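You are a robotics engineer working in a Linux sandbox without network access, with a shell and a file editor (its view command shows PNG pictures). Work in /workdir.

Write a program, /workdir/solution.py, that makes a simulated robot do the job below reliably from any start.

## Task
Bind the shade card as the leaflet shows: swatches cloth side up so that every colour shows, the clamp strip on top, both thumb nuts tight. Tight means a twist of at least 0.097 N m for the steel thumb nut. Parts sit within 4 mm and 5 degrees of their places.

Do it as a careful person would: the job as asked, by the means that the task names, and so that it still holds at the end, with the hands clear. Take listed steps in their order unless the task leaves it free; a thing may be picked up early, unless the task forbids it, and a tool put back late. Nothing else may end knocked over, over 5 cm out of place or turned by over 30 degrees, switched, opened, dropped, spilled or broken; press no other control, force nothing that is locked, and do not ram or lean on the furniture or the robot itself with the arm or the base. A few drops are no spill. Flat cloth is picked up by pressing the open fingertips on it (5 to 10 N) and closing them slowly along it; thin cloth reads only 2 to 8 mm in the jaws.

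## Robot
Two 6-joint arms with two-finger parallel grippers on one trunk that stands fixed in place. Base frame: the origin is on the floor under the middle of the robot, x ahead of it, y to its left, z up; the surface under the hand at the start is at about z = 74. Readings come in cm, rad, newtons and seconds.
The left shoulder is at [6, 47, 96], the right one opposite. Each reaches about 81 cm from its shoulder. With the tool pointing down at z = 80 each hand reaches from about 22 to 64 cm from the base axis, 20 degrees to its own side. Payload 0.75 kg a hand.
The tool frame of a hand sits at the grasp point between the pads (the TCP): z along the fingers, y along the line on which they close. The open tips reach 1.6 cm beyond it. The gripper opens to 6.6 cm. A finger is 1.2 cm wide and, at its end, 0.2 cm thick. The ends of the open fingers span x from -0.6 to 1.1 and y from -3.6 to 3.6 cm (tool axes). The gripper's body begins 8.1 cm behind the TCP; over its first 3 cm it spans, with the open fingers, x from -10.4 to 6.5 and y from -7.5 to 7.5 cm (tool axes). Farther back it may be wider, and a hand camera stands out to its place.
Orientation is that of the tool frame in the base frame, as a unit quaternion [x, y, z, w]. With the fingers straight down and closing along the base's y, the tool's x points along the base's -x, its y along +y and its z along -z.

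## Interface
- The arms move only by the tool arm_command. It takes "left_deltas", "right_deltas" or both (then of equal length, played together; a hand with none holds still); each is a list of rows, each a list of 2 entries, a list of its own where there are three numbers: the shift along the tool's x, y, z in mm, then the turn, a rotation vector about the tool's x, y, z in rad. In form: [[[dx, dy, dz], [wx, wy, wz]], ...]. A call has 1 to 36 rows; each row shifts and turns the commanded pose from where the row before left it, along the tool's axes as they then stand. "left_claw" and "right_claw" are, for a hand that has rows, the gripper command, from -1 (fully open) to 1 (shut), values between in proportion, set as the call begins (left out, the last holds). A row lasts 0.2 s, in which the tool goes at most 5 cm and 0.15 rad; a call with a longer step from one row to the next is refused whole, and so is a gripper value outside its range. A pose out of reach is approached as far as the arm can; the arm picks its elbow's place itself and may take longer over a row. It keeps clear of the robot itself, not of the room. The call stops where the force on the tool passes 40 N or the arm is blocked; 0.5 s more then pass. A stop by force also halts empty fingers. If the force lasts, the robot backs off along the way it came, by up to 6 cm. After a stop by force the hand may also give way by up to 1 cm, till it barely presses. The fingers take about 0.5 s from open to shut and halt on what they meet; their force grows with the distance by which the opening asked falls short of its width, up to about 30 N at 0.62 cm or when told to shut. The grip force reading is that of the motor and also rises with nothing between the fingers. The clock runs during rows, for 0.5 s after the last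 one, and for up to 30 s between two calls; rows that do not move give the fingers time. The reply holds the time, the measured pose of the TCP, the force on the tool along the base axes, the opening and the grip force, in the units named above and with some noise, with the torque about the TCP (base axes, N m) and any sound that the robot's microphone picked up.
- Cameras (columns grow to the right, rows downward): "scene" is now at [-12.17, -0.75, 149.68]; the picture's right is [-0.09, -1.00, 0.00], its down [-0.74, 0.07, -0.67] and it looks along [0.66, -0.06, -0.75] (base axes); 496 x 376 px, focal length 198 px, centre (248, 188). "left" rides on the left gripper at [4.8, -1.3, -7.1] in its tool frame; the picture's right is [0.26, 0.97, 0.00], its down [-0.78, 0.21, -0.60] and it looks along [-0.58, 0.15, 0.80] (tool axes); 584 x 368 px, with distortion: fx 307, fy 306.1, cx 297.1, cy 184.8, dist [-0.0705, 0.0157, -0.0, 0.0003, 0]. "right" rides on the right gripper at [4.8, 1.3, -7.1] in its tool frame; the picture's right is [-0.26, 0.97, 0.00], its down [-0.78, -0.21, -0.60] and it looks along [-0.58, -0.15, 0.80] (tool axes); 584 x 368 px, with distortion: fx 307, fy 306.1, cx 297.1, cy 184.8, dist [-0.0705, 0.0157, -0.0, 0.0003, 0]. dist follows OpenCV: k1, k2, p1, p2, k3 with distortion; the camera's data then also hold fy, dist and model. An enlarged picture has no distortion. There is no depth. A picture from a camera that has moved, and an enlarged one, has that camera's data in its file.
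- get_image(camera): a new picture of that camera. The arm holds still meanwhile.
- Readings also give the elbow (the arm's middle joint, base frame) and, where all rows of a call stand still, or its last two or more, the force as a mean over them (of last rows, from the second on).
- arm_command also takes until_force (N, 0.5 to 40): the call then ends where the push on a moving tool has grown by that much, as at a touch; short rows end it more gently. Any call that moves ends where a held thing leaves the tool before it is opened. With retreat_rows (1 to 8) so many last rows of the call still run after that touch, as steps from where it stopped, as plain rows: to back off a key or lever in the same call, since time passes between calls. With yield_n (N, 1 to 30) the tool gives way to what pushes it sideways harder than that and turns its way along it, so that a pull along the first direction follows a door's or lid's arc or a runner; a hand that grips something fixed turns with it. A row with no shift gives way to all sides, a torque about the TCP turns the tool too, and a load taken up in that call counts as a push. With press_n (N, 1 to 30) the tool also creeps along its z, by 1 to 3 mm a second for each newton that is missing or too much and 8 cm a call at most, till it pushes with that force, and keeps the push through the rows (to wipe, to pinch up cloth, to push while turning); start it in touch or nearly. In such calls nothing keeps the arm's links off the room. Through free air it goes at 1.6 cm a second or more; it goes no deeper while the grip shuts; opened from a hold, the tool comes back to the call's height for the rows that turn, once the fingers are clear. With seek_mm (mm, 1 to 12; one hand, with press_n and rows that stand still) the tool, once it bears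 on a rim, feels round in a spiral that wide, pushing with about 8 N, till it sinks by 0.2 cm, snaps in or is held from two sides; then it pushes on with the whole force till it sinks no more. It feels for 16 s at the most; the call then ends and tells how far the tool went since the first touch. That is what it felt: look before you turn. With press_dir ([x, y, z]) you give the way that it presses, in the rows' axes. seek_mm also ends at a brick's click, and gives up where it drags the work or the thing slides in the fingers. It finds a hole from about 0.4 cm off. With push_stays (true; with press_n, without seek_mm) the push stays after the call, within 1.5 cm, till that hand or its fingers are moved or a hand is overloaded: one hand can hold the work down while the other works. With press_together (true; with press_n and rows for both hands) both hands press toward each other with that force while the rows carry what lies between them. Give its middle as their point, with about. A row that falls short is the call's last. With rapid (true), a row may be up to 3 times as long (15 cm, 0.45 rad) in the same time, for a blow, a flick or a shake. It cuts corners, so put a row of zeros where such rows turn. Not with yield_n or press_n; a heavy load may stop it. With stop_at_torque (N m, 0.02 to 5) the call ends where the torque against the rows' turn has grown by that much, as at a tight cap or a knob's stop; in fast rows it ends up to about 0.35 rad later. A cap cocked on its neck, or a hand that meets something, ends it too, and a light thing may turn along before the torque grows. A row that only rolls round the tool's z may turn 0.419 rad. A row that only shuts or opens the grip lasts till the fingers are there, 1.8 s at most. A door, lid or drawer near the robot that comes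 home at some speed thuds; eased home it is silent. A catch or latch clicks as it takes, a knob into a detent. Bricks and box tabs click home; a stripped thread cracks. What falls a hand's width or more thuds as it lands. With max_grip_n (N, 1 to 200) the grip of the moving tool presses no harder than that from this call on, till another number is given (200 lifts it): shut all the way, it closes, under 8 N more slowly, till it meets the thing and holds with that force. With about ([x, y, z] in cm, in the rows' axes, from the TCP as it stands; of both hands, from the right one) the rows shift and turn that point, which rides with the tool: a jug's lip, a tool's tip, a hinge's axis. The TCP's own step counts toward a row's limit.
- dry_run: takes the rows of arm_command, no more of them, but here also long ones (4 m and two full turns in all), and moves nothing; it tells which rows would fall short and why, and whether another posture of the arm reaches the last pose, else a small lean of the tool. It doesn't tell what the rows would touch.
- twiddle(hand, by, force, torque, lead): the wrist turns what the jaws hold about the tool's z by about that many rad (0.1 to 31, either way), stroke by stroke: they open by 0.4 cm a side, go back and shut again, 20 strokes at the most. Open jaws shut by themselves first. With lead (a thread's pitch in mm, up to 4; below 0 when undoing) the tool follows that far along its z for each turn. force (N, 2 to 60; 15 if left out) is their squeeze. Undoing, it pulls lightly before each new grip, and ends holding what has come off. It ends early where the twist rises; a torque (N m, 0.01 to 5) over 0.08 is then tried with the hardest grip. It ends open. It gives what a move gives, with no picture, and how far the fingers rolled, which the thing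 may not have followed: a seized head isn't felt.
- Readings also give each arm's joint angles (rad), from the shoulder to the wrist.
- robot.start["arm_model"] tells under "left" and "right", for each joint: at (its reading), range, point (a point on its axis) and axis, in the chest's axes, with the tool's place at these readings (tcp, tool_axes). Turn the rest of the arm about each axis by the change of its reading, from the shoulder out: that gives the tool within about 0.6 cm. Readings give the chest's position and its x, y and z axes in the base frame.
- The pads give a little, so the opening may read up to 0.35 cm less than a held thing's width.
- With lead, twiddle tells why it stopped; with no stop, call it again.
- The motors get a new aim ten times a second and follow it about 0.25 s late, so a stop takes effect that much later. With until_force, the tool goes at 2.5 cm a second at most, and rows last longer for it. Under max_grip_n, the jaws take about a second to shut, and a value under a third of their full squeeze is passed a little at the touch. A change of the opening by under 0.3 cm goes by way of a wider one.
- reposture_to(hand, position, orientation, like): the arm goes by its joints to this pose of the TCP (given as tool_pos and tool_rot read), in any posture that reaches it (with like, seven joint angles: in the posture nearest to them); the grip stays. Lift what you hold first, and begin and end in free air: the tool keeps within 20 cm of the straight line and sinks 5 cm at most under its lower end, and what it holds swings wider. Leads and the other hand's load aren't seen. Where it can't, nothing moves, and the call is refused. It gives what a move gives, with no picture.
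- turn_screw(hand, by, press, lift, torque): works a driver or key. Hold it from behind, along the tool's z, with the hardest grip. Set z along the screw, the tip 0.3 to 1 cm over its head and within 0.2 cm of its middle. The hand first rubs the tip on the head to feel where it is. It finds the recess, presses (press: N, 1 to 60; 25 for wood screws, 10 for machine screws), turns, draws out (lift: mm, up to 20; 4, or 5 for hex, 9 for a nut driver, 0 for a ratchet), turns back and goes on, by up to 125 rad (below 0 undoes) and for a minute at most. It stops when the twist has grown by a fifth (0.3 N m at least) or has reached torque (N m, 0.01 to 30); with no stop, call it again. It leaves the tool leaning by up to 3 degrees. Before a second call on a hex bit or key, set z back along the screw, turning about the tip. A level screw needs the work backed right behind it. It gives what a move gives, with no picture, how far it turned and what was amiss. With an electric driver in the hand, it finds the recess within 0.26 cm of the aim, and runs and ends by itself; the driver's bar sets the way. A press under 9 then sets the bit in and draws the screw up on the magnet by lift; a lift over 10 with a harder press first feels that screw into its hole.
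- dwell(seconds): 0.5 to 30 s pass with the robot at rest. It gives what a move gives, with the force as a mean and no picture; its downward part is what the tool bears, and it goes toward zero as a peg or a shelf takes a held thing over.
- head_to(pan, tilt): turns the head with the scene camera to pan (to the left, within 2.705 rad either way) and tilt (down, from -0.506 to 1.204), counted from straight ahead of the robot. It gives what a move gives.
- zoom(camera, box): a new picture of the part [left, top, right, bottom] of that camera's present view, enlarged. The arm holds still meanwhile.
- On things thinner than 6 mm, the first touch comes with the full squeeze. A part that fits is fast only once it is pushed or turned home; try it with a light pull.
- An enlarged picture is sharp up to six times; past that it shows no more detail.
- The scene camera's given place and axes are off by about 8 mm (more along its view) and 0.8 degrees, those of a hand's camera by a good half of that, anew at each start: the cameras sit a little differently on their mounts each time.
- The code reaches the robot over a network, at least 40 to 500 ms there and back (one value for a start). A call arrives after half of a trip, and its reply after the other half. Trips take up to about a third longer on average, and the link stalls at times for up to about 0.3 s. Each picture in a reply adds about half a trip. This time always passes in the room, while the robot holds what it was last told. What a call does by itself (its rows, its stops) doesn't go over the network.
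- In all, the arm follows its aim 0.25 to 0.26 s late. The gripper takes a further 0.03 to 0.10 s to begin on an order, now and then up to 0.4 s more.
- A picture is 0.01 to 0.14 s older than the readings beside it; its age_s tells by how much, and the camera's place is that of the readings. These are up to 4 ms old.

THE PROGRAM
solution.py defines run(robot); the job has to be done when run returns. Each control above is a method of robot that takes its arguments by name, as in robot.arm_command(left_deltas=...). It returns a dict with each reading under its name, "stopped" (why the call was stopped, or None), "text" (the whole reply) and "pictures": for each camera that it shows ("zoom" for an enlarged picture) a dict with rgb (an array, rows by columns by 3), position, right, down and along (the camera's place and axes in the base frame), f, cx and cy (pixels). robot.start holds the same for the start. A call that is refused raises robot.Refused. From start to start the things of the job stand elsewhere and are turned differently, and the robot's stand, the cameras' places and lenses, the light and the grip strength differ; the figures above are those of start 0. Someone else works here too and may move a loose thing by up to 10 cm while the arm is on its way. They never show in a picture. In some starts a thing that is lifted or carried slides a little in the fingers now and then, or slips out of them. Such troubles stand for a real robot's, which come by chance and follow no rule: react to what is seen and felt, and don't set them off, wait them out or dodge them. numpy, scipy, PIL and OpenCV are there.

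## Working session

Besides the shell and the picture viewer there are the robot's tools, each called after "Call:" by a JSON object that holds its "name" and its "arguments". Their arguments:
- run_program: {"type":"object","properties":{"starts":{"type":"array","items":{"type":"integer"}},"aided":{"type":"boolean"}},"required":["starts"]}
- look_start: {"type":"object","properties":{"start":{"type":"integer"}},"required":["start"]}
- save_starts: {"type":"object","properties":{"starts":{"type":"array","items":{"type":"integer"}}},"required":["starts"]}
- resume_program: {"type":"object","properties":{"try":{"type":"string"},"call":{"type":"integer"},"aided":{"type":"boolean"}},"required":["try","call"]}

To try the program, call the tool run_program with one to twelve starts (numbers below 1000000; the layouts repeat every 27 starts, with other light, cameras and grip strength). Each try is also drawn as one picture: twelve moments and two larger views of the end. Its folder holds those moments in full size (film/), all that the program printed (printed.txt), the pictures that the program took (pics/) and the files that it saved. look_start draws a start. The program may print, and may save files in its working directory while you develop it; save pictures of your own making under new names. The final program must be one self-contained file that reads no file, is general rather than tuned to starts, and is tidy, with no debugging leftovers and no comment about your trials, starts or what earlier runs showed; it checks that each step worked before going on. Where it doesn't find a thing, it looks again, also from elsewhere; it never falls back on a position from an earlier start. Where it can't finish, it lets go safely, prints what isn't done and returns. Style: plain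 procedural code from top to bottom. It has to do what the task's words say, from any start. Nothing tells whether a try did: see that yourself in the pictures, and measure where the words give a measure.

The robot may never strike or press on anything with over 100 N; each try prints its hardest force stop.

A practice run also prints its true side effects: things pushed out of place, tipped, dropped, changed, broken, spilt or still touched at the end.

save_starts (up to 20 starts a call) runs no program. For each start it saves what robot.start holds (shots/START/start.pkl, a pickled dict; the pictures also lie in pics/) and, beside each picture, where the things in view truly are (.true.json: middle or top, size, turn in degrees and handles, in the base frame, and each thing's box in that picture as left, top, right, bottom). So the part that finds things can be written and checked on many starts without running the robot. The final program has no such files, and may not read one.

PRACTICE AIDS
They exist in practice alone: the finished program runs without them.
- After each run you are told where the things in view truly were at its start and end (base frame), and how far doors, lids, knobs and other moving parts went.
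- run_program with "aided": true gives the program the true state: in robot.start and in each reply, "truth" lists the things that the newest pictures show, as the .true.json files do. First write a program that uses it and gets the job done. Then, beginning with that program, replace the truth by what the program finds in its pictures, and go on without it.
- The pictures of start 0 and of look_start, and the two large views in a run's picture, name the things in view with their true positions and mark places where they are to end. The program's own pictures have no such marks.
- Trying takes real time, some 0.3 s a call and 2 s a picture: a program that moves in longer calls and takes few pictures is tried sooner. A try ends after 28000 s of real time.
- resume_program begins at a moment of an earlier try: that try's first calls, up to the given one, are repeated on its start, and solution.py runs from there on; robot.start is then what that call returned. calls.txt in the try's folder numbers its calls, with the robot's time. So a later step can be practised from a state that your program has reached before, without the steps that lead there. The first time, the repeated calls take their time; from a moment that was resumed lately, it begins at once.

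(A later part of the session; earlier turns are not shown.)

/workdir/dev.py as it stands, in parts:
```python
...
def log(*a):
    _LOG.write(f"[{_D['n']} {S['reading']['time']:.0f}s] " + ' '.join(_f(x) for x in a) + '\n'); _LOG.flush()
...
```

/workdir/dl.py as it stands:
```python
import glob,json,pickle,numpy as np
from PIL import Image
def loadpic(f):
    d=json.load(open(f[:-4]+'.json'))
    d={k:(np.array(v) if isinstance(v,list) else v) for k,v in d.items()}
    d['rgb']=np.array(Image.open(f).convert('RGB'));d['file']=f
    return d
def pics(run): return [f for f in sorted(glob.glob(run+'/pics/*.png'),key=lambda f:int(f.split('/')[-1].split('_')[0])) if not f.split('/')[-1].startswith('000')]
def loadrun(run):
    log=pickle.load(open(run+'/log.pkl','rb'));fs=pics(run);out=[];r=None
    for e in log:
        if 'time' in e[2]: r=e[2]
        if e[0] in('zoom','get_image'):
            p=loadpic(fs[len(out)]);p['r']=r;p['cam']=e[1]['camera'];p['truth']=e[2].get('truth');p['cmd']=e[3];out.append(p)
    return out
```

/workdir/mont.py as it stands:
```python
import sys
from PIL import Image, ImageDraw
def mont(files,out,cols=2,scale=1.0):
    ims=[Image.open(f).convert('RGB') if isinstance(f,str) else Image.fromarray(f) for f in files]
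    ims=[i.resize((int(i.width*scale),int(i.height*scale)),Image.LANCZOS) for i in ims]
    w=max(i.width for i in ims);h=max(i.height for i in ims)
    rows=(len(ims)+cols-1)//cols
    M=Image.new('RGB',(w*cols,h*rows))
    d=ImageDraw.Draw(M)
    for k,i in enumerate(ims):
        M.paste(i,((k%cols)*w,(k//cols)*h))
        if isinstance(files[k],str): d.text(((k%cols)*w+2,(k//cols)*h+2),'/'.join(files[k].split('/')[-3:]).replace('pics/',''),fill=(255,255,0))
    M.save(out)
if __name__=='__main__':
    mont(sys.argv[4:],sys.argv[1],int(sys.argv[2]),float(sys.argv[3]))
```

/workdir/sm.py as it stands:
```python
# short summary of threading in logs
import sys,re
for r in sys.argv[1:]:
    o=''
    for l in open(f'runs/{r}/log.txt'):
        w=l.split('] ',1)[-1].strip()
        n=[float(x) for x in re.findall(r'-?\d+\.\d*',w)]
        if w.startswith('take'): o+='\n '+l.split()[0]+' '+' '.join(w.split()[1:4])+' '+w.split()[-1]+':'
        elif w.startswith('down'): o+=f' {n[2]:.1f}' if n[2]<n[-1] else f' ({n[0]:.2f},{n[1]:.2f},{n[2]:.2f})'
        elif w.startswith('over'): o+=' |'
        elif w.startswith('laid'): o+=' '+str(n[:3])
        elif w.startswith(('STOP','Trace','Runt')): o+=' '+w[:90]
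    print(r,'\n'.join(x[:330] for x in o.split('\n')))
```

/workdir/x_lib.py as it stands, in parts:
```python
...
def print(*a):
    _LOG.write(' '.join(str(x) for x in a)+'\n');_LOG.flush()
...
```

```bash
cd /workdir; cat off.py t2.py | head -90; python sm.py 026_start{2,6,20,3,9,5} 2>&1 | cut -c1-220 | head -70
```

```text
import glob,sys
for f in sorted(glob.glob('/workdir/src/p[0-9]*.py')): exec(compile(open(f).read(),f,'exec'))
from dl import loadpic,loadrun,pics
from mont import mont
import pickle,time
np.set_printoptions(precision=2,suppress=True,linewidth=170)
def reset():
    S.clear();S.update(shoulder={'left':np.array([6,47,96.]),'right':np.array([6,-47,96.])},error={c:np.zeros(9) for c in('left','right','scene')},mount={h:stated_mount(h) for h in HANDS},balance={c:np.ones(3) for c in('left','right','scene')},stack=[],landmarks={},sightings=[])
def prep(p):
    S['reading']=p['r'];return prepare(p,p['cam'])
def draw(p,T,E,im=None,col=(255,0,255),z=1):
    if im is None: im=cv2.resize(p['rgb'],None,fx=z,fy=z,interpolation=cv2.INTER_CUBIC)
    for u in (pixels(p,apply(T,E[:,:3]))+.5)*z-.5:
        if abs(u).max()<5000: cv2.circle(im,(int(round(u[0])),int(round(u[1]))),1,col,-1)
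    return im
VERB=[0]
def log(*a):
    a=[x*[1,1,1,57.3,57.3,57.3] if getattr(x,"shape",0)==(6,) else x for x in a]
    if VERB[0]: print(*[f'{x:.2f}' if isinstance(x,(float,np.floating)) else (f'{x[:3,3]} h{heading_of(x)/DEG:.0f} t{tilt_of(x)/DEG:.0f}' if getattr(x,'shape',0)==(4,4) else x) for x in a])
def check(*a): log(*a)
def run_pics(run):
    """pictures of a dev run, each with the state at that time"""
    L=pickle.load(open(run+'/log.pkl','rb'));fs=pics(run);E=[(i+1,e) for i,e in enumerate(L) if e[0] in('zoom','get_image')];out={}
    for f,(i,e) in zip(fs[len(fs)-len(E):],E):
        p=loadpic(f);p.update(cam=e[1]['camera'],S=e[2]['S'],truth=e[2].get('truth'));out[i]=p
    return out
def at(p):
    reset();S.update(tight=set(),rests=[],clutter=np.zeros((120,72),bool));S.update(pickle.loads(p['S']));return prepare(p,p['cam'])
from off import *
import json
def log(*a): pass
SW={'blue':(55,-22),'red':(55,17.5),'green':(53,37.5),'yellow':(52,-11.5),'grey':(51,27.5),'strip':(59,-33)}
def layout(s):
    reset();th={}
    for c in ['scene','left','right']:
        for t in json.load(open(f'shots/{s}/pics/000_{c}.true.json'))['things']: th[(t['name'],tuple(t['centre']))]=t
    S['base seen by']=None;S.update(things={},rests=[],clutter=np.zeros((120,72),bool));S['clutter'][:17,18:56]=1;k=0
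    for t in th.values():
        n=t['name'].split()[-1];h=(t.get('yaw',0)+90)*DEG
        if n=='board':
            B=S['things']['board']=level(*t['centre'],h)
            for m in SW:S['things'][m]=B@shift(SW[m][0]-55+LENGTH[m]/2-1.4,SW[m][1]-3,1.2+THICK[m])
        if n=='base':S['things']['base']=level(*t['centre'][:2],76.2,h)@shift(8.5)@from_vector([0,0,0,t['tilt']*DEG,0,0])
        if n=='nut':S['things'][NUTS[k]]=shift(*t['centre']);k+=1
if __name__=='__main__':
  ims=[]
  for s in (0,2,3,15):
    layout(s);t0=time.time();im=np.full((260,300,3),255,np.uint8)
    px=lambda P:np.c_[150-P[:,1]*4,300-P[:,0]*4].round().astype(np.int32)
    for T,b in obstacles():cv2.polylines(im,[px(apply(T,corners(b)))],True,(0,0,0),1)
    o=f'{s}:'
    for it in range(8):
        B=S['things']['base']
        if workable(B):break
        pu,sw,op=plan_base_move(B)
        if op is None:o+=' NONE';break
        o+=f' {"PUSH"*int(pu)}{op[1]} c{op[0]:.1f} n{len(op[4])}'
        for T in op[4][::4]+op[4][-1:]:cv2.polylines(im,[px(apply(T,corners(box_of('base'))))],True,[(255,0,0),(0,160,0),(0,0,255)][it%3],1)
        cv2.polylines(im,[px(np.array([T[:3,3] for T in op[4]]))],False,(255,0,255),2)
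        B=op[4][-1-4*pu];S['things']['base']=level(*B[:2,3],75 if overhang([B]).max()<0 else 76.2,heading_of(B))
    cv2.putText(im,str(s),(5,20),0,.7,(0,0,0));ims.append(im);print(o,B[:2,3],round(heading_of(B)/DEG),f't{time.time()-t0:.1f}')
  mont(ims,"m.png",4,1)
026_start2 
 [66 blue 0.00 right t152.0: | 0.0 0.1 [0.05, -0.02, 0.05]
 [90 red 0.00 left t152.0: | 0.2 0.4 [0.05, -0.02, 0.14]
 [113 green 0.00 left t152.0: | 0.2 0.2 [0.08, -0.06, 0.15]
 [133 yellow 0.00 right t152.0: | 0.1 0.3 [0.07, -0.01, 0.18]
 [154 grey 0.00 left t152.0: | 0.2 0.5 [0.03, 0.04, 0.16]
 [177 strip 0.00 right t152.0: | 0.2 0.3 [0.03, -0.03, 0.04] | 0.2 STOP arm_command stopped in row 35 (left hand): the torque grew by the amount asked; the c | 0.2 STOP arm_command stopped in row 33 (left hand): the torq
026_start6 
 [53 blue 0.00 right t152.0: | (0.12,-0.21,0.68) (0.19,-0.09,0.77) [0.04, -0.09, 0.04]
 [80 red 0.00 left t152.0: | -0.0 0.1 [0.03, 0.06, 0.06]
 [106 green 0.10 left t158.0: | 0.1 0.1 [-0.06, 0.12, 0.08]
 [131 yellow 0.00 right t152.0: | 0.0 0.4 [0.03, -0.07, 0.05]
 [156 grey 0.00 left t152.0: | 0.1 0.3 [0.06, 0.07, 0.16]
 [182 strip 0.00 right t152.0: | -0.1 0.3 [0.03, -0.08, 0.02] | 0.2 STOP arm_command stopped in row 33 (left hand): the torque grew by the amount asked; the c | 0.3 STOP arm_command stopped in row 33 (left hand): the tor
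026_start20 
 [56 blue 0.00 right t152.0: | -0.1 (0.18,-0.11,0.83) [-0.0, -0.01, 0.15]
 [84 red 0.00 left t152.0: | (-0.04,-0.15,0.68) (-0.06,0.01,0.79) (-0.01,0.02,0.74) (-0.04,-0.03,0.73) [0.04, 0.04, 0.09]
 [120 green 0.00 left t152.0: | 0.1 (-0.14,0.00,0.73) (0.01,-0.02,0.71) (0.02,-0.02,0.70) [0.03, -0.03, 0.08]
 [151 yellow 0.00 right t152.0: | (0.02,-0.07,0.49) 0.3 [0.06, -0.02, 0.27]
 [179 grey 0.00 left t152.0: | -0.1 (-0.11,0.04,0.72) (-0.02,0.00,0.73) (-0.01,-0.06,0.71) [-0.01, -0.03, 0.2]
 [213 strip 0.00 right t152.0: | 0.1 0.2 [0.02, -0.02, 0.11] | (-0.29,-0.20,0.89) (-0.03,-0.01,0.84) | (-0.05,-0.05,0.73) 0.2 STOP arm_command stopped in row 18 (left hand): the torque grew by the amount asked; the c | (
026_start3 
 [82 blue 0.00 right t152.0: | -0.1 -0.1 [0.03, -0.08, 0.03]
 [105 red 0.00 left t152.0: | -0.1 (-0.04,-0.09,0.76) [-0.01, 0.06, 0.09]
 [130 green 0.00 left t152.0: | -0.2 0.1 [-0.0, 0.06, 0.08]
 [153 yellow 0.00 right t152.0: | 0.1 (0.14,-0.15,0.73) [0.04, -0.05, 0.14]
 [178 grey 0.00 left t152.0: | 0.1 (0.00,-0.11,0.70) [0.01, 0.07, 0.06]
 [203 strip 0.00 right t152.0: | 0.0 0.4 [0.07, -0.04, 0.08] | 0.3 STOP arm_command stopped in row 36 (left hand): the torque grew by the amount asked; the c | 0.2 STOP arm_command stopped in row 36 (left hand): the torq
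026_start9 
 [61 blue 0.00 right t152.0: | (-0.17,-0.02,0.75) (-0.22,0.05,0.74)
 [96 blue 0.00 right t152.0: | 0.0 0.1 [0.06, 0.07, 0.07]
 [121 red 0.00 left t152.0: | 0.0 (0.22,0.07,0.80) [-0.01, 0.04, 0.06]
 [148 green 0.00 left t152.0: | (0.29,0.26,0.93) (0.13,-0.02,0.82) [-0.03, 0.03, 0.05]
 [175 yellow 0.00 right t152.0: | 0.2 0.3 [0.03, 0.01, 0.1]
 [200 grey 0.00 left t152.0: | (0.21,0.16,0.77) (0.11,0.01,0.79) [-0.07, 0.03, 0.17]
 [231 strip 0.00 right t152.0: | 0.1 0.3 [0.02, 0.04, 0.11] | 0.3 STOP arm_command stopped in row 33 (right hand): the torque grew by the amount asked; the  | 0.3 STOP arm_command stopped in row 34 (right hand): the torq
026_start5 
 [56 blue 0.00 right t152.0: | -0.1 (-0.12,0.10,0.78) [-0.01, -0.03, 0.07]
 [80 red 0.00 left t152.0: | (0.03,0.07,0.61) (0.27,0.10,0.67) -0.1 [0.03, 0.05, -0.01]
 [108 green 0.00 left t152.0: | (0.23,0.08,0.76) 0.1 [0.02, 0.04, 0.0]
 [134 yellow 0.00 right t152.0: | 0.0 0.3 [-0.02, -0.07, 0.22]
 [159 grey 0.00 left t152.0: | (0.22,0.16,0.70) 0.4 [0.05, 0.01, 0.1]
 [184 strip 0.00 right t152.0: | 0.1 (0.02,-0.03,0.66) [-0.05, -0.06, 0.23] | 0.2 STOP arm_command stopped in row 33 (right hand): the torque grew by the amount asked; the  | 0.2 STOP arm_command stopped in row 35 (right
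```

```bash
cd /workdir; for s in 2 6 20 3 9 5; do echo == $s; grep -E "twist|STOP|\] nut (first|second)|search|MARK|TEXT" runs/026_start$s/log.txt | sed -E 's/^\[([0-9]+) ([0-9]+)s\] twist ([-0-9.]+) .*/\3/' | cut -c1-100 | tr '\n' ' '; echo; done
```

```text
== 2
[35 75s] MARK cal [199 454s] MARK cards [303 732s] STOP arm_command stopped in row 35 (left hand): the torque grew by the amount asked; the  [303 732s] nut first nut seated 0.07 0.17 0.18 [406 1001s] STOP arm_command stopped in row 33 (left hand): the torque grew by the amount asked; the [406 1001s] nut second nut seated 0.08 0.15 0.14 0.23 0.25 [421 1021s] nut first nut seated 0.08 0.18 0.17 
== 6
[35 73s] MARK cal [209 447s] MARK cards [304 705s] STOP arm_command stopped in row 33 (left hand): the torque grew by the amount asked; the  [304 705s] nut first nut seated 0.10 0.11 0.10 0.15 0.16 0.20 0.17 [422 982s] STOP arm_command stopped in row 33 (left hand): the torque grew by the amount asked; the  [422 982s] nut second nut seated 0.15 0.09 0.13 0.08 0.13 0.02 -0.01 0.19 0.14 0.17 [448 1012s] nut first nut seated -0.01 0.00 0.02 0.11 0.12 0.26 0.24 
== 20
[35 84s] MARK cal [238 646s] MARK cards [352 990s] STOP arm_command stopped in row 18 (left hand): the torque grew by the amount asked; the  [352 990s] nut first nut seated 0.14 0.16 0.18 0.18 [457 1300s] STOP arm_command stopped in row 33 (left hand): the torque grew by the amount asked; the [457 1300s] nut second nut seated 0.30 0.32 [468 1319s] nut first nut seated 0.08 0.06 0.16 0.20 0.25 
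== 3
[35 75s] MARK cal [227 540s] MARK cards [322 811s] STOP arm_command stopped in row 36 (left hand): the torque grew by the amount asked; the  [322 811s] nut first nut seated 0.10 0.07 0.03 0.08 0.16 0.18 0.22 [423 1082s] STOP arm_command stopped in row 36 (left hand): the torque grew by the amount asked; the [423 1082s] nut second nut seated 0.04 0.19 0.14 0.11 -0.09 0.04 0.15 0.19 [447 1112s] nut first nut seated 0.07 -0.01 0.09 0.01 0.22 0.24 
== 9
[35 75s] MARK cal [256 590s] MARK cards [329 787s] STOP arm_command stopped in row 33 (right hand): the torque grew by the amount asked; the [329 787s] nut first nut seated 0.24 0.19 [426 1024s] STOP arm_command stopped in row 34 (right hand): the torque grew by the amount asked; th [426 1024s] nut second nut seated 0.21 0.23 [437 1040s] nut first nut seated 0.17 0.23 
== 5
[35 79s] MARK cal [208 513s] MARK cards [274 710s] STOP arm_command stopped in row 33 (right hand): the torque grew by the amount asked; the [274 710s] nut first nut seated 0.15 0.18 0.17 [370 962s] STOP arm_command stopped in row 35 (right hand): the torque grew by the amount asked; the [370 962s] nut second nut seated 0.25 0.24 [381 979s] nut first nut seated 0.11 0.23 0.18 
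```

```bash
cd /workdir; cat > k2.py <<'E'
import pickle,glob,numpy as np
np.set_printoptions(precision=3,suppress=True,linewidth=200)
for f in sorted(glob.glob('runs/02[456]*/log.pkl')):
    C=pickle.load(open(f,'rb'));A={0:[],1:[]};G={'left':[0],'right':[0]}
    prev=None
    for c,a,e,_ in C:
        if c!='arm_command':continue
        h='left' if 'left_deltas' in a else 'right';o='right' if h=='left' else 'left'
        G[h].append(e[h+'_gripper_force'])
        m='mean' in e['text']
        if prev and prev[0]==(o,m):A[m].append(np.subtract(e[o+'_wrist_torque'],prev[1]))
        prev=((o,m),e[o+'_wrist_torque'])
    print(f[5:-8],{k:(len(v),np.std(v,axis=0)/2**.5) for k,v in A.items() if v},{h:np.percentile(G[h],95) for h in G})
print([e['text'] for c,a,e,_ in C if 'mean' in e['text']][5])
E
python k2.py; grep twist runs/026_start6/log.txt runs/026_start3/log.txt | cut -d: -f2 | tr '\n' ' '
```

```text
024_start14 {0: (27, array([0.023, 0.013, 0.02 ])), 1: (14, array([0.019, 0.021, 0.019]))} {'left': np.float64(0.0), 'right': np.float64(33.0)}
025_start12 {0: (176, array([0.023, 0.024, 0.022]))} {'left': np.float64(23.3), 'right': np.float64(23.339999999999996)}
025_start2 {0: (541, array([0.021, 0.021, 0.021]))} {'left': np.float64(33.3), 'right': np.float64(19.7)}
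025_start20 {0: (628, array([0.022, 0.021, 0.02 ]))} {'left': np.float64(33.2), 'right': np.float64(19.8)}
025_start6 {0: (206, array([0.023, 0.034, 0.02 ]))} {'left': np.float64(23.3), 'right': np.float64(23.3)}
026_start10 {0: (196, array([0.02 , 0.022, 0.022]))} {'left': np.float64(19.9), 'right': np.float64(32.53)}
026_start2 {0: (205, array([0.021, 0.022, 0.019]))} {'left': np.float64(33.4), 'right': np.float64(32.975)}
026_start20 {0: (259, array([0.022, 0.023, 0.02 ]))} {'left': np.float64(33.3), 'right': np.float64(32.79)}
026_start21 {0: (18, array([0.017, 0.02 , 0.027]))} {'left': np.float64(26.21), 'right': np.float64(0.1)}
026_start3 {0: (222, array([0.021, 0.028, 0.021]))} {'left': np.float64(24.3), 'right': np.float64(24.3)}
026_start5 {0: (188, array([0.02 , 0.023, 0.02 ]))} {'left': np.float64(19.9), 'right': np.float64(33.2)}
026_start6 {0: (235, array([0.021, 0.025, 0.021]))} {'left': np.float64(23.4), 'right': np.float64(23.1)}
026_start9 {0: (222, array([0.02 , 0.021, 0.02 ]))} {'left': np.float64(19.82), 'right': np.float64(33.3)}
time: 227.3
left_tool_pos: [30.06, 41.97, 95.24]
left_tool_rot: [0.985, 0.175, 0.002, 0.0]
left_force: [0.1, -0.7, 0.8]
left_mean force: [-0.19, -0.01, 0.12]
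left_wrist_torque: [-0.01, 0.01, -0.04]
left_grip_width: 6.61
left_gripper_force: 0.1
left_joint angles: [0.208, -0.305, 0.0, 2.258, -0.002, 1.185, -2.583]
left_elbow: [2.7, 47.7, 126.39]
right_tool_pos: [61.96, -25.53, 77.44]
right_tool_rot: [0.991, 0.018, 0.135, -0.013]
right_force: [-3.0, -1.2, -1.1]
right_mean force: [-3.43, -1.47, -0.27]
right_wrist_torque: [0.15, -0.21, 0.0]
right_grip_width: 6.61
right_gripper_force: 0.1
right_joint angles: [0.391, 0.923, 0.0, 1.084, -0.098, 0.873, -2.733]
right_elbow: [31.41, -36.5, 109.28]
right joints allow a turn about the tool's z of: [5.76, -0.175]
chest position: [0.01, -0.01, 95.98]
chest axes: [[1.0, 0.0, 0.0], [0.0, 1.0, 0.0], [0.0, 0.0, 1.0]]
head pan, tilt: [0.0, 0.901]
[313 718s] twist 0.10 1.33 22.90 [314 719s] twist 0.11 1.33 22.70 [315 720s] twist 0.10 1.33 22.90 [316 720s] twist 0.15 1.33 22.60 [317 721s] twist 0.16 1.33 23.40 [318 722s] twist 0.20 1.33 22.60 [319 723s] twist 0.17 1.34 23.20 [431 995s] twist 0.15 1.38 23.30 [432 996s] twist 0.09 1.39 23.20 [433 996s] twist 0.13 1.41 23.00 [434 997s] twist 0.08 1.41 22.90 [435 998s] twist 0.13 1.41 22.60 [436 999s] twist 0.02 1.39 23.30 [437 1000s] twist -0.01 1.39 22.50 [444 1008s] twist 0.19 1.38 23.10 [445 1009s] twist 0.14 1.38 22.80 [446 1009s] twist 0.17 1.39 23.00 [455 1021s] twist -0.01 1.36 22.90 [456 1022s] twist 0.00 1.34 23.10 [457 1023s] twist 0.02 1.31 23.40 [458 1024s] twist 0.11 1.31 23.20 [459 1024s] twist 0.12 1.31 23.50 [460 1025s] twist 0.26 1.31 23.20 [461 1026s] twist 0.24 1.33 22.90 [330 823s] twist 0.10 1.37 24.30 [331 824s] twist 0.07 1.37 24.00 [332 825s] twist 0.03 1.33 24.10 [333 825s] twist 0.08 1.33 24.30 [334 826s] twist 0.16 1.33 24.10 [335 827s] twist 0.18 1.33 23.90 [336 828s] twist 0.22 1.33 24.30 [431 1094s] twist 0.04 1.40 23.90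 [432 1095s] twist 0.19 1.40 23.60 [433 1096s] twist 0.14 1.37 24.10 [434 1096s] twist 0.11 1.37 23.80 [435 1097s] twist -0.09 1.33 24.00 [436 1098s] twist 0.04 1.30 24.20 [437 1099s] twist 0.15 1.30 24.50 [445 1109s] twist 0.19 1.40 23.80 [455 1123s] twist 0.07 1.37 24.40 [456 1124s] twist -0.01 1.37 23.90 [457 1124s] twist 0.09 1.33 23.80 [458 1126s] twist 0.01 1.33 24.00 [459 1126s] twist 0.22 1.33 24.10 [460 1127s] twist 0.24 1.33 23.90 
```

```bash
cd /workdir; grep -E "take |down|rubbed|over|laid|in hand|posts|tip" runs/026_start20/log.txt | cut -c1-150 | sed -E 's/ +/ /g' | head -90
```

```text
[56 162s] take blue 0.00 right [ 58.03 -24.02 77.41] h-1.2 t152.0
[71 206s] in hand 0.86 [-0.01 0.01 0.02 -0.11 -3.9 0.06]
[71 206s] tips [0.61 0.58] [-0.18 -0.04 0.22 0. -0. -0.15]
[76 217s] over [-0.06 -0.08 3.37 0. 0.2 0.04]
[77 220s] down 0 [-0.04 -0.07 -0.08 0.01 0.2 0.05] 0.35
[78 223s] down 0 [ 0.18 -0.11 0.83 -0.41 -0.39 0.22] 0.58
[79 231s] rubbed 0 [ 0.08 -0.06 -0.01 -0.38 -0.24 0.08] 0.58
[83 237s] tips [0.53 0.5 ] [ 0.13 -0.05 0.1 0. 0. -0.44]
[84 237s] laid [-0. -0.01 0.15 -0.57 -0.23 0.49]
[84 237s] take red 0.00 left [57.68 15.67 77.41] h-1.4 t152.0
[98 275s] in hand 0.97 [-0.12 -0. 0.02 -0.48 0.53 -0.47]
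[98 275s] tips [0.66 0.8 ] [ 0.11 0.04 -0.14 0. 0. 0.42]
[103 286s] over [-0.08 -0.07 3.79 -0.13 0.01 0.07]
[104 289s] down 0 [-0.04 -0.15 0.68 -0.39 0.18 -0.26] 0.35
[105 297s] rubbed 0 [ 0.05 0.12 -0.19 0.08 0.18 -0.09] 0.35
[106 300s] down 0 [-0.06 0.01 0.79 -0.19 0.35 0.25] 0.58
[107 308s] rubbed 0 [-0.2 0. 0.74 -0.23 0.51 -0.26] 0.58
[110 314s] down 1 [-0.01 0.02 0.74 0. 0.1 -0.12] 0.58
[111 322s] rubbed 1 [-0.21 -0.01 0.75 -0.23 0.51 -0.26] 0.58
[114 328s] down 2 [-0.04 -0.03 0.73 0.08 0.18 -0.1 ] 0.58
[115 336s] rubbed 2 [ 0.04 0.14 0.04 0.17 0.11 -0.1 ] 0.58
[119 342s] tips [0.59 0.53] [ 0.07 -0.02 0.05 0. 0. -0.46]
[120 342s] laid [0.04 0.04 0.09 0.15 0.47 1.01]
[120 342s] take green 0.00 left [54.82 35.74 77.41] h-1.6 t152.0
[131 367s] in hand 1.00 [-0.18 0. -0.01 -0.02 0.16 1.18]
[131 367s] tips [0.67 0.8 ] [-0.02 -0.02 0.03 0. 0. 0.73]
[136 378s] over [ 0.04 -0.02 3.58 0. -0.04 -0.02]
[137 380s] down 0 [-0.11 0.03 0.13 -0.1 0.18 0.02] 0.35
[138 384s] down 0 [-0.14 0. 0.73 -0.27 0.36 0.03] 0.58
[139 392s] rubbed 0 [-0.08 -0.01 0.69 -0.37 0.61 0.09] 0.58
[142 398s] down 1 [ 0.01 -0.02 0.71 -0.15 0.05 0.24] 0.58
[143 406s] rubbed 1 [-0.09 -0.01 0.69 -0.34 0.2 -0.32] 0.58
[145 410s] down 2 [ 0.02 -0.02 0.7 -0.24 -0.05 0.29] 0.58
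[146 418s] rubbed 2 [ 0.03 0.12 0.16 0.08 -0.12 0.03] 0.58
[150 423s] tips [0.65 0.42] [ 0.05 -0.06 0. 0. 0. -0.24]
[151 423s] laid [ 0.03 -0.03 0.08 -0.75 0.35 0.4 ]
[151 423s] take yellow 0.00 right [ 51.13 -13.24 77.41] h-1.6 t152.0
[166 463s] in hand 1.00 [-0.05 -0.01 -0.07 0.44 -4.39 0.14]
[166 463s] tips [0.83 0.65] [-0.1 -0.01 0.14 0. 0. -0.18]
[171 474s] over [-0.05 -0.07 3.6 -0.15 0.15 -0.35]
[172 477s] down 0 [ 0.02 -0.07 0.49 -0.06 -0.25 -0.24] 0.35
[173 485s] rubbed 0 [-0.18 0.01 -0.28 0.03 0.27 -0.04] 0.35
[174 488s] down 0 [-0.04 -0.03 0.26 -0.09 0.08 -0.14] 0.58
[178 493s] tips [0.5 0.57] [-0.1 0.04 -0.06 0. 0. 0.22]
[179 493s] laid [ 0.06 -0.02 0.27 0.58 -1.32 0.03]
[179 493s] take grey 0.00 left [49.78 25.93 77.71] h-1.5 t152.0
[192 528s] in hand 1.00 [-0.24 -0.01 -0.03 0.2 0.43 0.43]
[192 528s] tips [0.79 0.73] [ 0.1 -0.03 -0.14 0. 0. -0.05]
[197 539s] over [-0.02 0.14 3.58 -0.09 0.03 0.19]
[198 542s] down 0 [-0.05 0.06 -0.1 0.24 -0.12 0.26] 0.35
[199 545s] down 0 [-0.11 0.04 0.72 -0.35 -0.05 0.26] 0.58
[200 553s] rubbed 0 [-0.12 0.01 0.72 -0.29 0.13 0.02] 0.58
[203 559s] down 1 [-0.02 0. 0.73 -0.11 -0.05 -0.02] 0.58
[204 567s] rubbed 1 [-0.11 -0.07 0.73 -0.31 0.11 0.1 ] 0.58
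[207 574s] down 2 [-0.01 -0.06 0.71 -0.26 0.11 -0.06] 0.58
[208 581s] rubbed 2 [-0.05 -0.02 0.45 -0.26 0.11 -0.07] 0.58
[212 587s] tips [0.64 0.5 ] [ 0.06 -0.09 -0.05 0. 0. -0.02]
[213 587s] laid [-0.01 -0.03 0.2 -0.49 -0.21 0.07]
[213 587s] take strip 0.00 right [ 53.65 -34.84 78.01] h-1.5 t152.0
[226 622s] in hand 1.00 [ 0.07 0. -0.22 0.28 -4.09 0.03]
[226 622s] tips [0.63 0.77] [-0.14 0.02 0.15 0. 0. -0.42]
[231 633s] over [-0.12 0.07 3.76 0.13 0.29 0.03]
[232 636s] down 0 [-0. 0.04 0.1 -0.06 -0.14 -0.07] 0.35
[233 639s] down 0 [ 0.13 -0.09 0.22 -0.06 -0.31 0.02] 0.58
[237 646s] tips [0.49 0.64] [ 0.05 -0.05 -0. 0. 0. 0.24]
[238 646s] laid [ 0.02 -0.02 0.11 0.03 0.22 -0.05]
[264 722s] tips [0.69 0.36] [ 0.07 0.01 -0.3 0. 0. -0.13]
[269 732s] over [-0.06 0.07 -0.27 -0.28 -0.18 -0.08]
[270 736s] down 0 [-0.29 -0.2 0.89 -0.54 0.74 0.15] 0.50
[271 744s] rubbed 0 [-0.25 -0.18 0.85 -0.54 0.74 0.07] 0.50
[274 750s] down 1 [-0.03 -0.01 0.84 -0.36 0.43 0.07] 0.50
[275 758s] rubbed 1 [-0.29 -0.26 0.84 -0.78 0.65 0.23] 0.50
[279 764s] tips [0.67 0.43] [-0.02 0. 0.08 0. 0. 0.51]
[284 774s] over [-0. -0. -0.27 0.05 -0.03 -0.09]
[285 777s] down 0 [-0.05 -0.05 0.73 -0.19 0.27 0.07] 0.50
[286 785s] rubbed 0 [-0.26 -0.25 0.75 -0.61 0.83 -0.18] 0.50
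[289 791s] down 1 [-0.02 0.09 0.21 -0.02 0.28 0.06] 0.50
[391 1086s] tips [0.36 0.67] [ 0.03 -0.24 0.11 0. 0. -1.62]
[393 1092s] over [-0.05 0.01 -0.26 -0.07 0.04 -0.12]
[394 1095s] down 0 [-0.1 -0.09 0.71 -0.24 0.28 0.1 ] 0.50
[395 1102s] rubbed 0 [-0.26 -0.23 0.69 -0.66 0.66 0.1 ] 0.50
[397 1107s] down 1 [-0.03 0.14 0.21 0.11 -0.02 0.09] 0.50
```

```bash
cd /workdir; sed -n '/MARK cal/,/take red/p' runs/026_start9/log.txt | cut -c1-170 | sed -E 's/ +/ /g' | tail -42; sed -n '/def locate_tip/,$p' src/p3_vision.py
```

```text
[51 124s] base candidate [46.6 -3.91 76.4 ] h-7.0 t0.0 True 0.59 [ 0.39 -0.16 0. 0. -0. -3.24]
[51 124s] base candidate [46.91 -4.07 77.24] h-10.1 t6.0 True 0.98 [ 0.04 -0.09 -0. -0. -0.01 -0.41]
[51 124s] see_base right 0.96
[51 124s] base [46.91 -4.07 77.24] h-10.5 t6.0 err [ 0.5 -0.31 2.04 1.14 -5.92 -0.41]
[51 124s] lead 0.00 right [46.11 -6.01 79.47] h-10.5 t174.0 34 of 34 [ 29.94 -10.01 75.5 ] h-75.8 t0.0
[56 149s] moved base [ 27.97 -10.23 77.32] cmd- [0.25 0.42 1.52] F [-0.3, -1.3, 0.4] w 0.45 33.50
[61 160s] base candidate [ 29.93 -10.67 75.2 ] h-102.8 t0.0 True 1.00 [ 0.19 -0.03 0.01 -0. 0.02 -0.32]
[61 160s] base candidate [ 30.2 -10.74 75.63] h-102.7 t5.0 True 0.79 [ 0.19 -0.38 -0.01 0.01 -0.01 -1.03]
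[61 160s] see_base right 0.94
[61 160s] base [ 29.93 -10.67 75.2 ] h-103.1 t0.0 err [-0.04 0.54 0. -0. 0.02 -0.1 ]
[61 160s] take blue 0.00 right [ 62.3 -25.59 77.41] h0.8 t152.0
[63 164s] see_card blue 0.87 1 [ 0.05 -0.05 0.12 -1.01 0.27 -0.26]
[65 167s] see_card blue 1.00 1 [ 0.02 0.02 -0.07 0.97 -1.03 0.1 ]
[67 170s] at grasp [-0.12 -0.01 0.16 -0.04 -0.04 0.6 ]
[71 178s] in hand 0.95 [-0.06 0.01 -0.05 -0.25 -2.35 -0.39]
[71 178s] tips [0.39 0.66] [-0.01 0.06 -0.09 0. -0.02 -5.14]
[76 187s] over [-0.08 -0. 3.59 -0.2 0.08 -0.04]
[77 190s] down 0 [-0.17 -0.02 0.75 -0.18 0.45 0.32] 0.35
[78 197s] rubbed 0 [-0.3 -0.01 0.69 -0.27 0.51 0.3 ] 0.35
[81 203s] down 1 [-0.22 0.05 0.74 0.1 0.32 -0.04] 0.35
[82 210s] rubbed 1 [-0.13 -0.02 0.62 -0.04 0.55 0.03] 0.35
[87 216s] in hand 0.95 [-0.03 0. 0.15 -0.74 -9.4 -0.19]
[87 216s] tips [0.3 0.72] [-0.1 0.04 -0.13 0. 0. -6.52]
[90 218s] in hand 0.97 [ 0.01 0.01 0.03 -0.08 -0.53 -0.03]
[90 218s] tips [0.05 0.82] [ -0.72 0.49 -0.82 0. 0. -24.4 ]
[96 241s] base candidate [ 29.65 -10.82 75.2 ] h-105.8 t0.0 True 0.60 [ 0.16 -0.14 -0.01 0. -0. 1.62]
[96 241s] base candidate [ 30.04 -10.68 75.66] h-105.7 t4.7 True 0.58 [ 0.21 -0.29 -0. 0. -0. 1.98]
[96 241s] see_base left 0.54
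[96 241s] base [ 29.65 -10.82 75.2 ] h-104.1 t0.0 err [ 0.17 0.3 0. 0. -0. -1.14]
[96 241s] take blue 0.00 right [ 62.3 -25.59 77.41] h0.8 t152.0
[99 253s] see_card blue 0.90 1 [-0.11 -0.17 0.1 -0.51 0.26 -0.33]
[101 256s] see_card blue 1.00 1 [ 0.01 0. -0.07 0.6 -0.89 0.14]
[105 262s] at grasp [ 0.06 0. -0.13 0.03 0.09 -0.16]
[109 270s] in hand 0.93 [-0.13 -0. -0.05 -0.32 -0.1 0.04]
[109 270s] tips [0.58 0.7 ] [-0.03 0.18 0.1 -0. 0. 0.63]
[114 279s] over [-0.07 -0.05 3.64 -0.19 -0.03 -0.01]
[115 281s] down 0 [-0.05 0.07 0.03 -0.15 0.07 0.11] 0.35
[116 284s] down 0 [-0.01 0.02 0.05 -0.36 0.05 0.25] 0.58
[120 290s] tips [0.39 0.67] [-0.01 -0.01 0.03 0. 0. 0.29]
[121 290s] see_card blue 1.00 1 [ 0.05 0.05 0.07 0.2 -1.57 0.16]
[121 290s] laid [ 0.06 0.07 0.07 0.2 -1.57 -0.13]
[121 290s] take red 0.00 left [60.4 13.86 77.41] h0.6 t152.0
def locate_tip(picture, top, radius):
    """Slide the top of a post level, to where its flat tip, its chamfer and its flanks show. Returns score and pose."""
    eye = apply(inv(top), picture["pose"][:3, 3])
    aside = POST_R * np.array([-eye[1], eye[0], 0]) / norm(eye[:2])
    flanks = [line_edge(s * aside - (0, 0, CHAMFER), s * aside - (0, 0, 0.8), s * aside, 8) for s in (-1, 1)]
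    rim = round_edge((0, 0, -CHAMFER), POST_R, 1, 48)
    if "strip" in S["stack"]:  # against the strip, the outline shows by its colour alone, whatever the steel mirrors
        even = dict(picture, soft=128 * (picture["soft"] + 10) / (picture["soft"].mean(2, keepdims=True) + 10))
        return outline_match(even, top, [rim[rim[:, :2] @ eye[:2] < 0], np.vstack(flanks)], radius, 60)
    groups = [round_edge((0, 0, 0), POST_R - CHAMFER, 1, 40), np.vstack([rim] + flanks)]
    return outline_match(picture, top, groups, radius, 60)


def locate_posts(picture, base, radius):
    """The pose of the base from its posts' tips or their nuts, whose spacing tells how far away they are; or None."""
    scores, tops = zip(*(outline_match(picture, nut_seat(base, side), face_edges(), radius, 60) if side in S["tight"]
                         else locate_tip(picture, post_top(base, side), radius) for side in (-1, 1)))
    eye = picture["pose"][:3, 3]
    a, b = (np.array([*top[:2, 3], base[2, 3] + POST_HEIGHT]) for top in tops)
    middle = eye + ((a + b) / 2 - eye) * 2 * HOLE_Y / norm(b - a)
    found = level(*middle, np.arctan2(a[0] - b[0], b[1] - a[1])) @ shift(z=-POST_HEIGHT)
    log("tips", np.array(scores), to_vector(inv(base) @ found))  #D
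    agrees = abs(found[2, 3] - base[2, 3]) < 0.8 and abs(heading_of(inv(base) @ found)) < 12 * DEG
    return found if agrees and min(scores) > 0.2 else None


# ---------------------------------------------------------------- calibration

def fit_mount(picture):
    """Where the hand camera truly sits, from the outline of the fingers. Returns the agreement and the mount."""
    edges, stated = finger_edges(picture["opening"]), inv(stated_mount(picture["camera"]))
    bright = np.log(np.minimum(cv2.GaussianBlur(picture["soft"].max(2), (0, 0), 1.3), 100) + 10)
    moves = np.mgrid[-1:1.01:0.1, -1:1.01:0.1, -1.2:1.21:0.3].reshape(3, -1).T
    at = project(picture, apply(stated, edges[:, :3]) + moves[:, None])
    normal = edge_pixels(picture, stated, edges)[1]
    contrast = (sample(bright, at + 4 * normal) - sample(bright, at - 4 * normal)).clip(-0.6, 0.6).sum(1)
    bare = dict(picture, free=np.ones_like(picture["free"]))
    T, agreement, _ = fit_edges(bare, edges, shift(*moves[contrast.argmax()]) @ stated,
                                [0.5] * 3 + [0.008] * 3, (6, 4, 3, 2), stated)
    return agreement, inv(T)


def note_sighting(picture, landmark, height, T, information):
    """Keep a view of a level thing, whose top lies at that height, for the calibration."""
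    spread = inv(information + np.diag([1, 1, 1, 30, 30, 30])) * 0.5 + np.diag([0.03 ** 2] * 3 + [0.002 ** 2] * 3)
    S["landmarks"].setdefault(landmark, np.array([T[0, 3], T[1, 3], heading_of(T)]))
    S["sightings"].append((picture["camera"], picture["stated"], landmark, height,
                           inv(T) @ picture["pose"], np.linalg.cholesky(inv(spread)).T))


def adjust():
    """Fit the joints' offsets, the cameras' errors and the landmarks to all sightings."""
    spread = {"scene": [0.5, 0.5, 0.9] + [0.01] * 6}
    spread["left"] = spread["right"] = [0.025, 0.025, 0.035, 0.05, 0.04, 0.08, 0.004, 0.004, 0.001]
    values = {**S["error"], **S["landmarks"]}
    ends = np.cumsum([len(v) for v in values.values()])
    index = {key: np.arange(end - len(v), end) for (key, v), end in zip(values.items(), ends)}
    x = np.concatenate(list(values.values()))
    prior = np.zeros(len(x))
    for camera in spread:
        prior[index[camera]] = 1 / np.square(spread[camera])
    for tolerance in (1000, 100, 20, 6, 6):
        A, b = np.diag(prior + 1e-6), -prior * x
        for camera, stated, landmark, height, seen_from, weight in S["sightings"]:
            used = np.concatenate([index[camera], index[landmark]])
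            misses = [weight @ to_vector(seen_from @ inv(camera_pose(camera, stated, v[:9]))
                                         @ level(v[9], v[10], height, v[11]))
                      for v in x[used] + 1e-5 * np.eye(13, 12, -1)]
            J = (np.array(misses[1:]) - misses[0]).T / 1e-5
            trust = 1 / (1 + (norm(misses[0]) / tolerance) ** 2)
            A[np.ix_(used, used)] += trust * J.T @ J
            b[used] -= trust * J.T @ misses[0]
        x = x + np.linalg.solve(A, b)
    for key in values:
        values[key][:] = x[index[key]]


def balance(pictures):
    """Set a camera's white balance by the board, which fills most of the middle of the table."""
    view = top_view(pictures, shift(z=BOARD_Z), (40, 68, -38, 42), 2)
    red, blue = HUE["board"][0] - np.percentile(view["hue"][view["seen"]], 42, axis=0)
    S["balance"][pictures[0]["camera"]] *= np.exp(np.clip([red, 0, blue], -0.15, 0.15))
```

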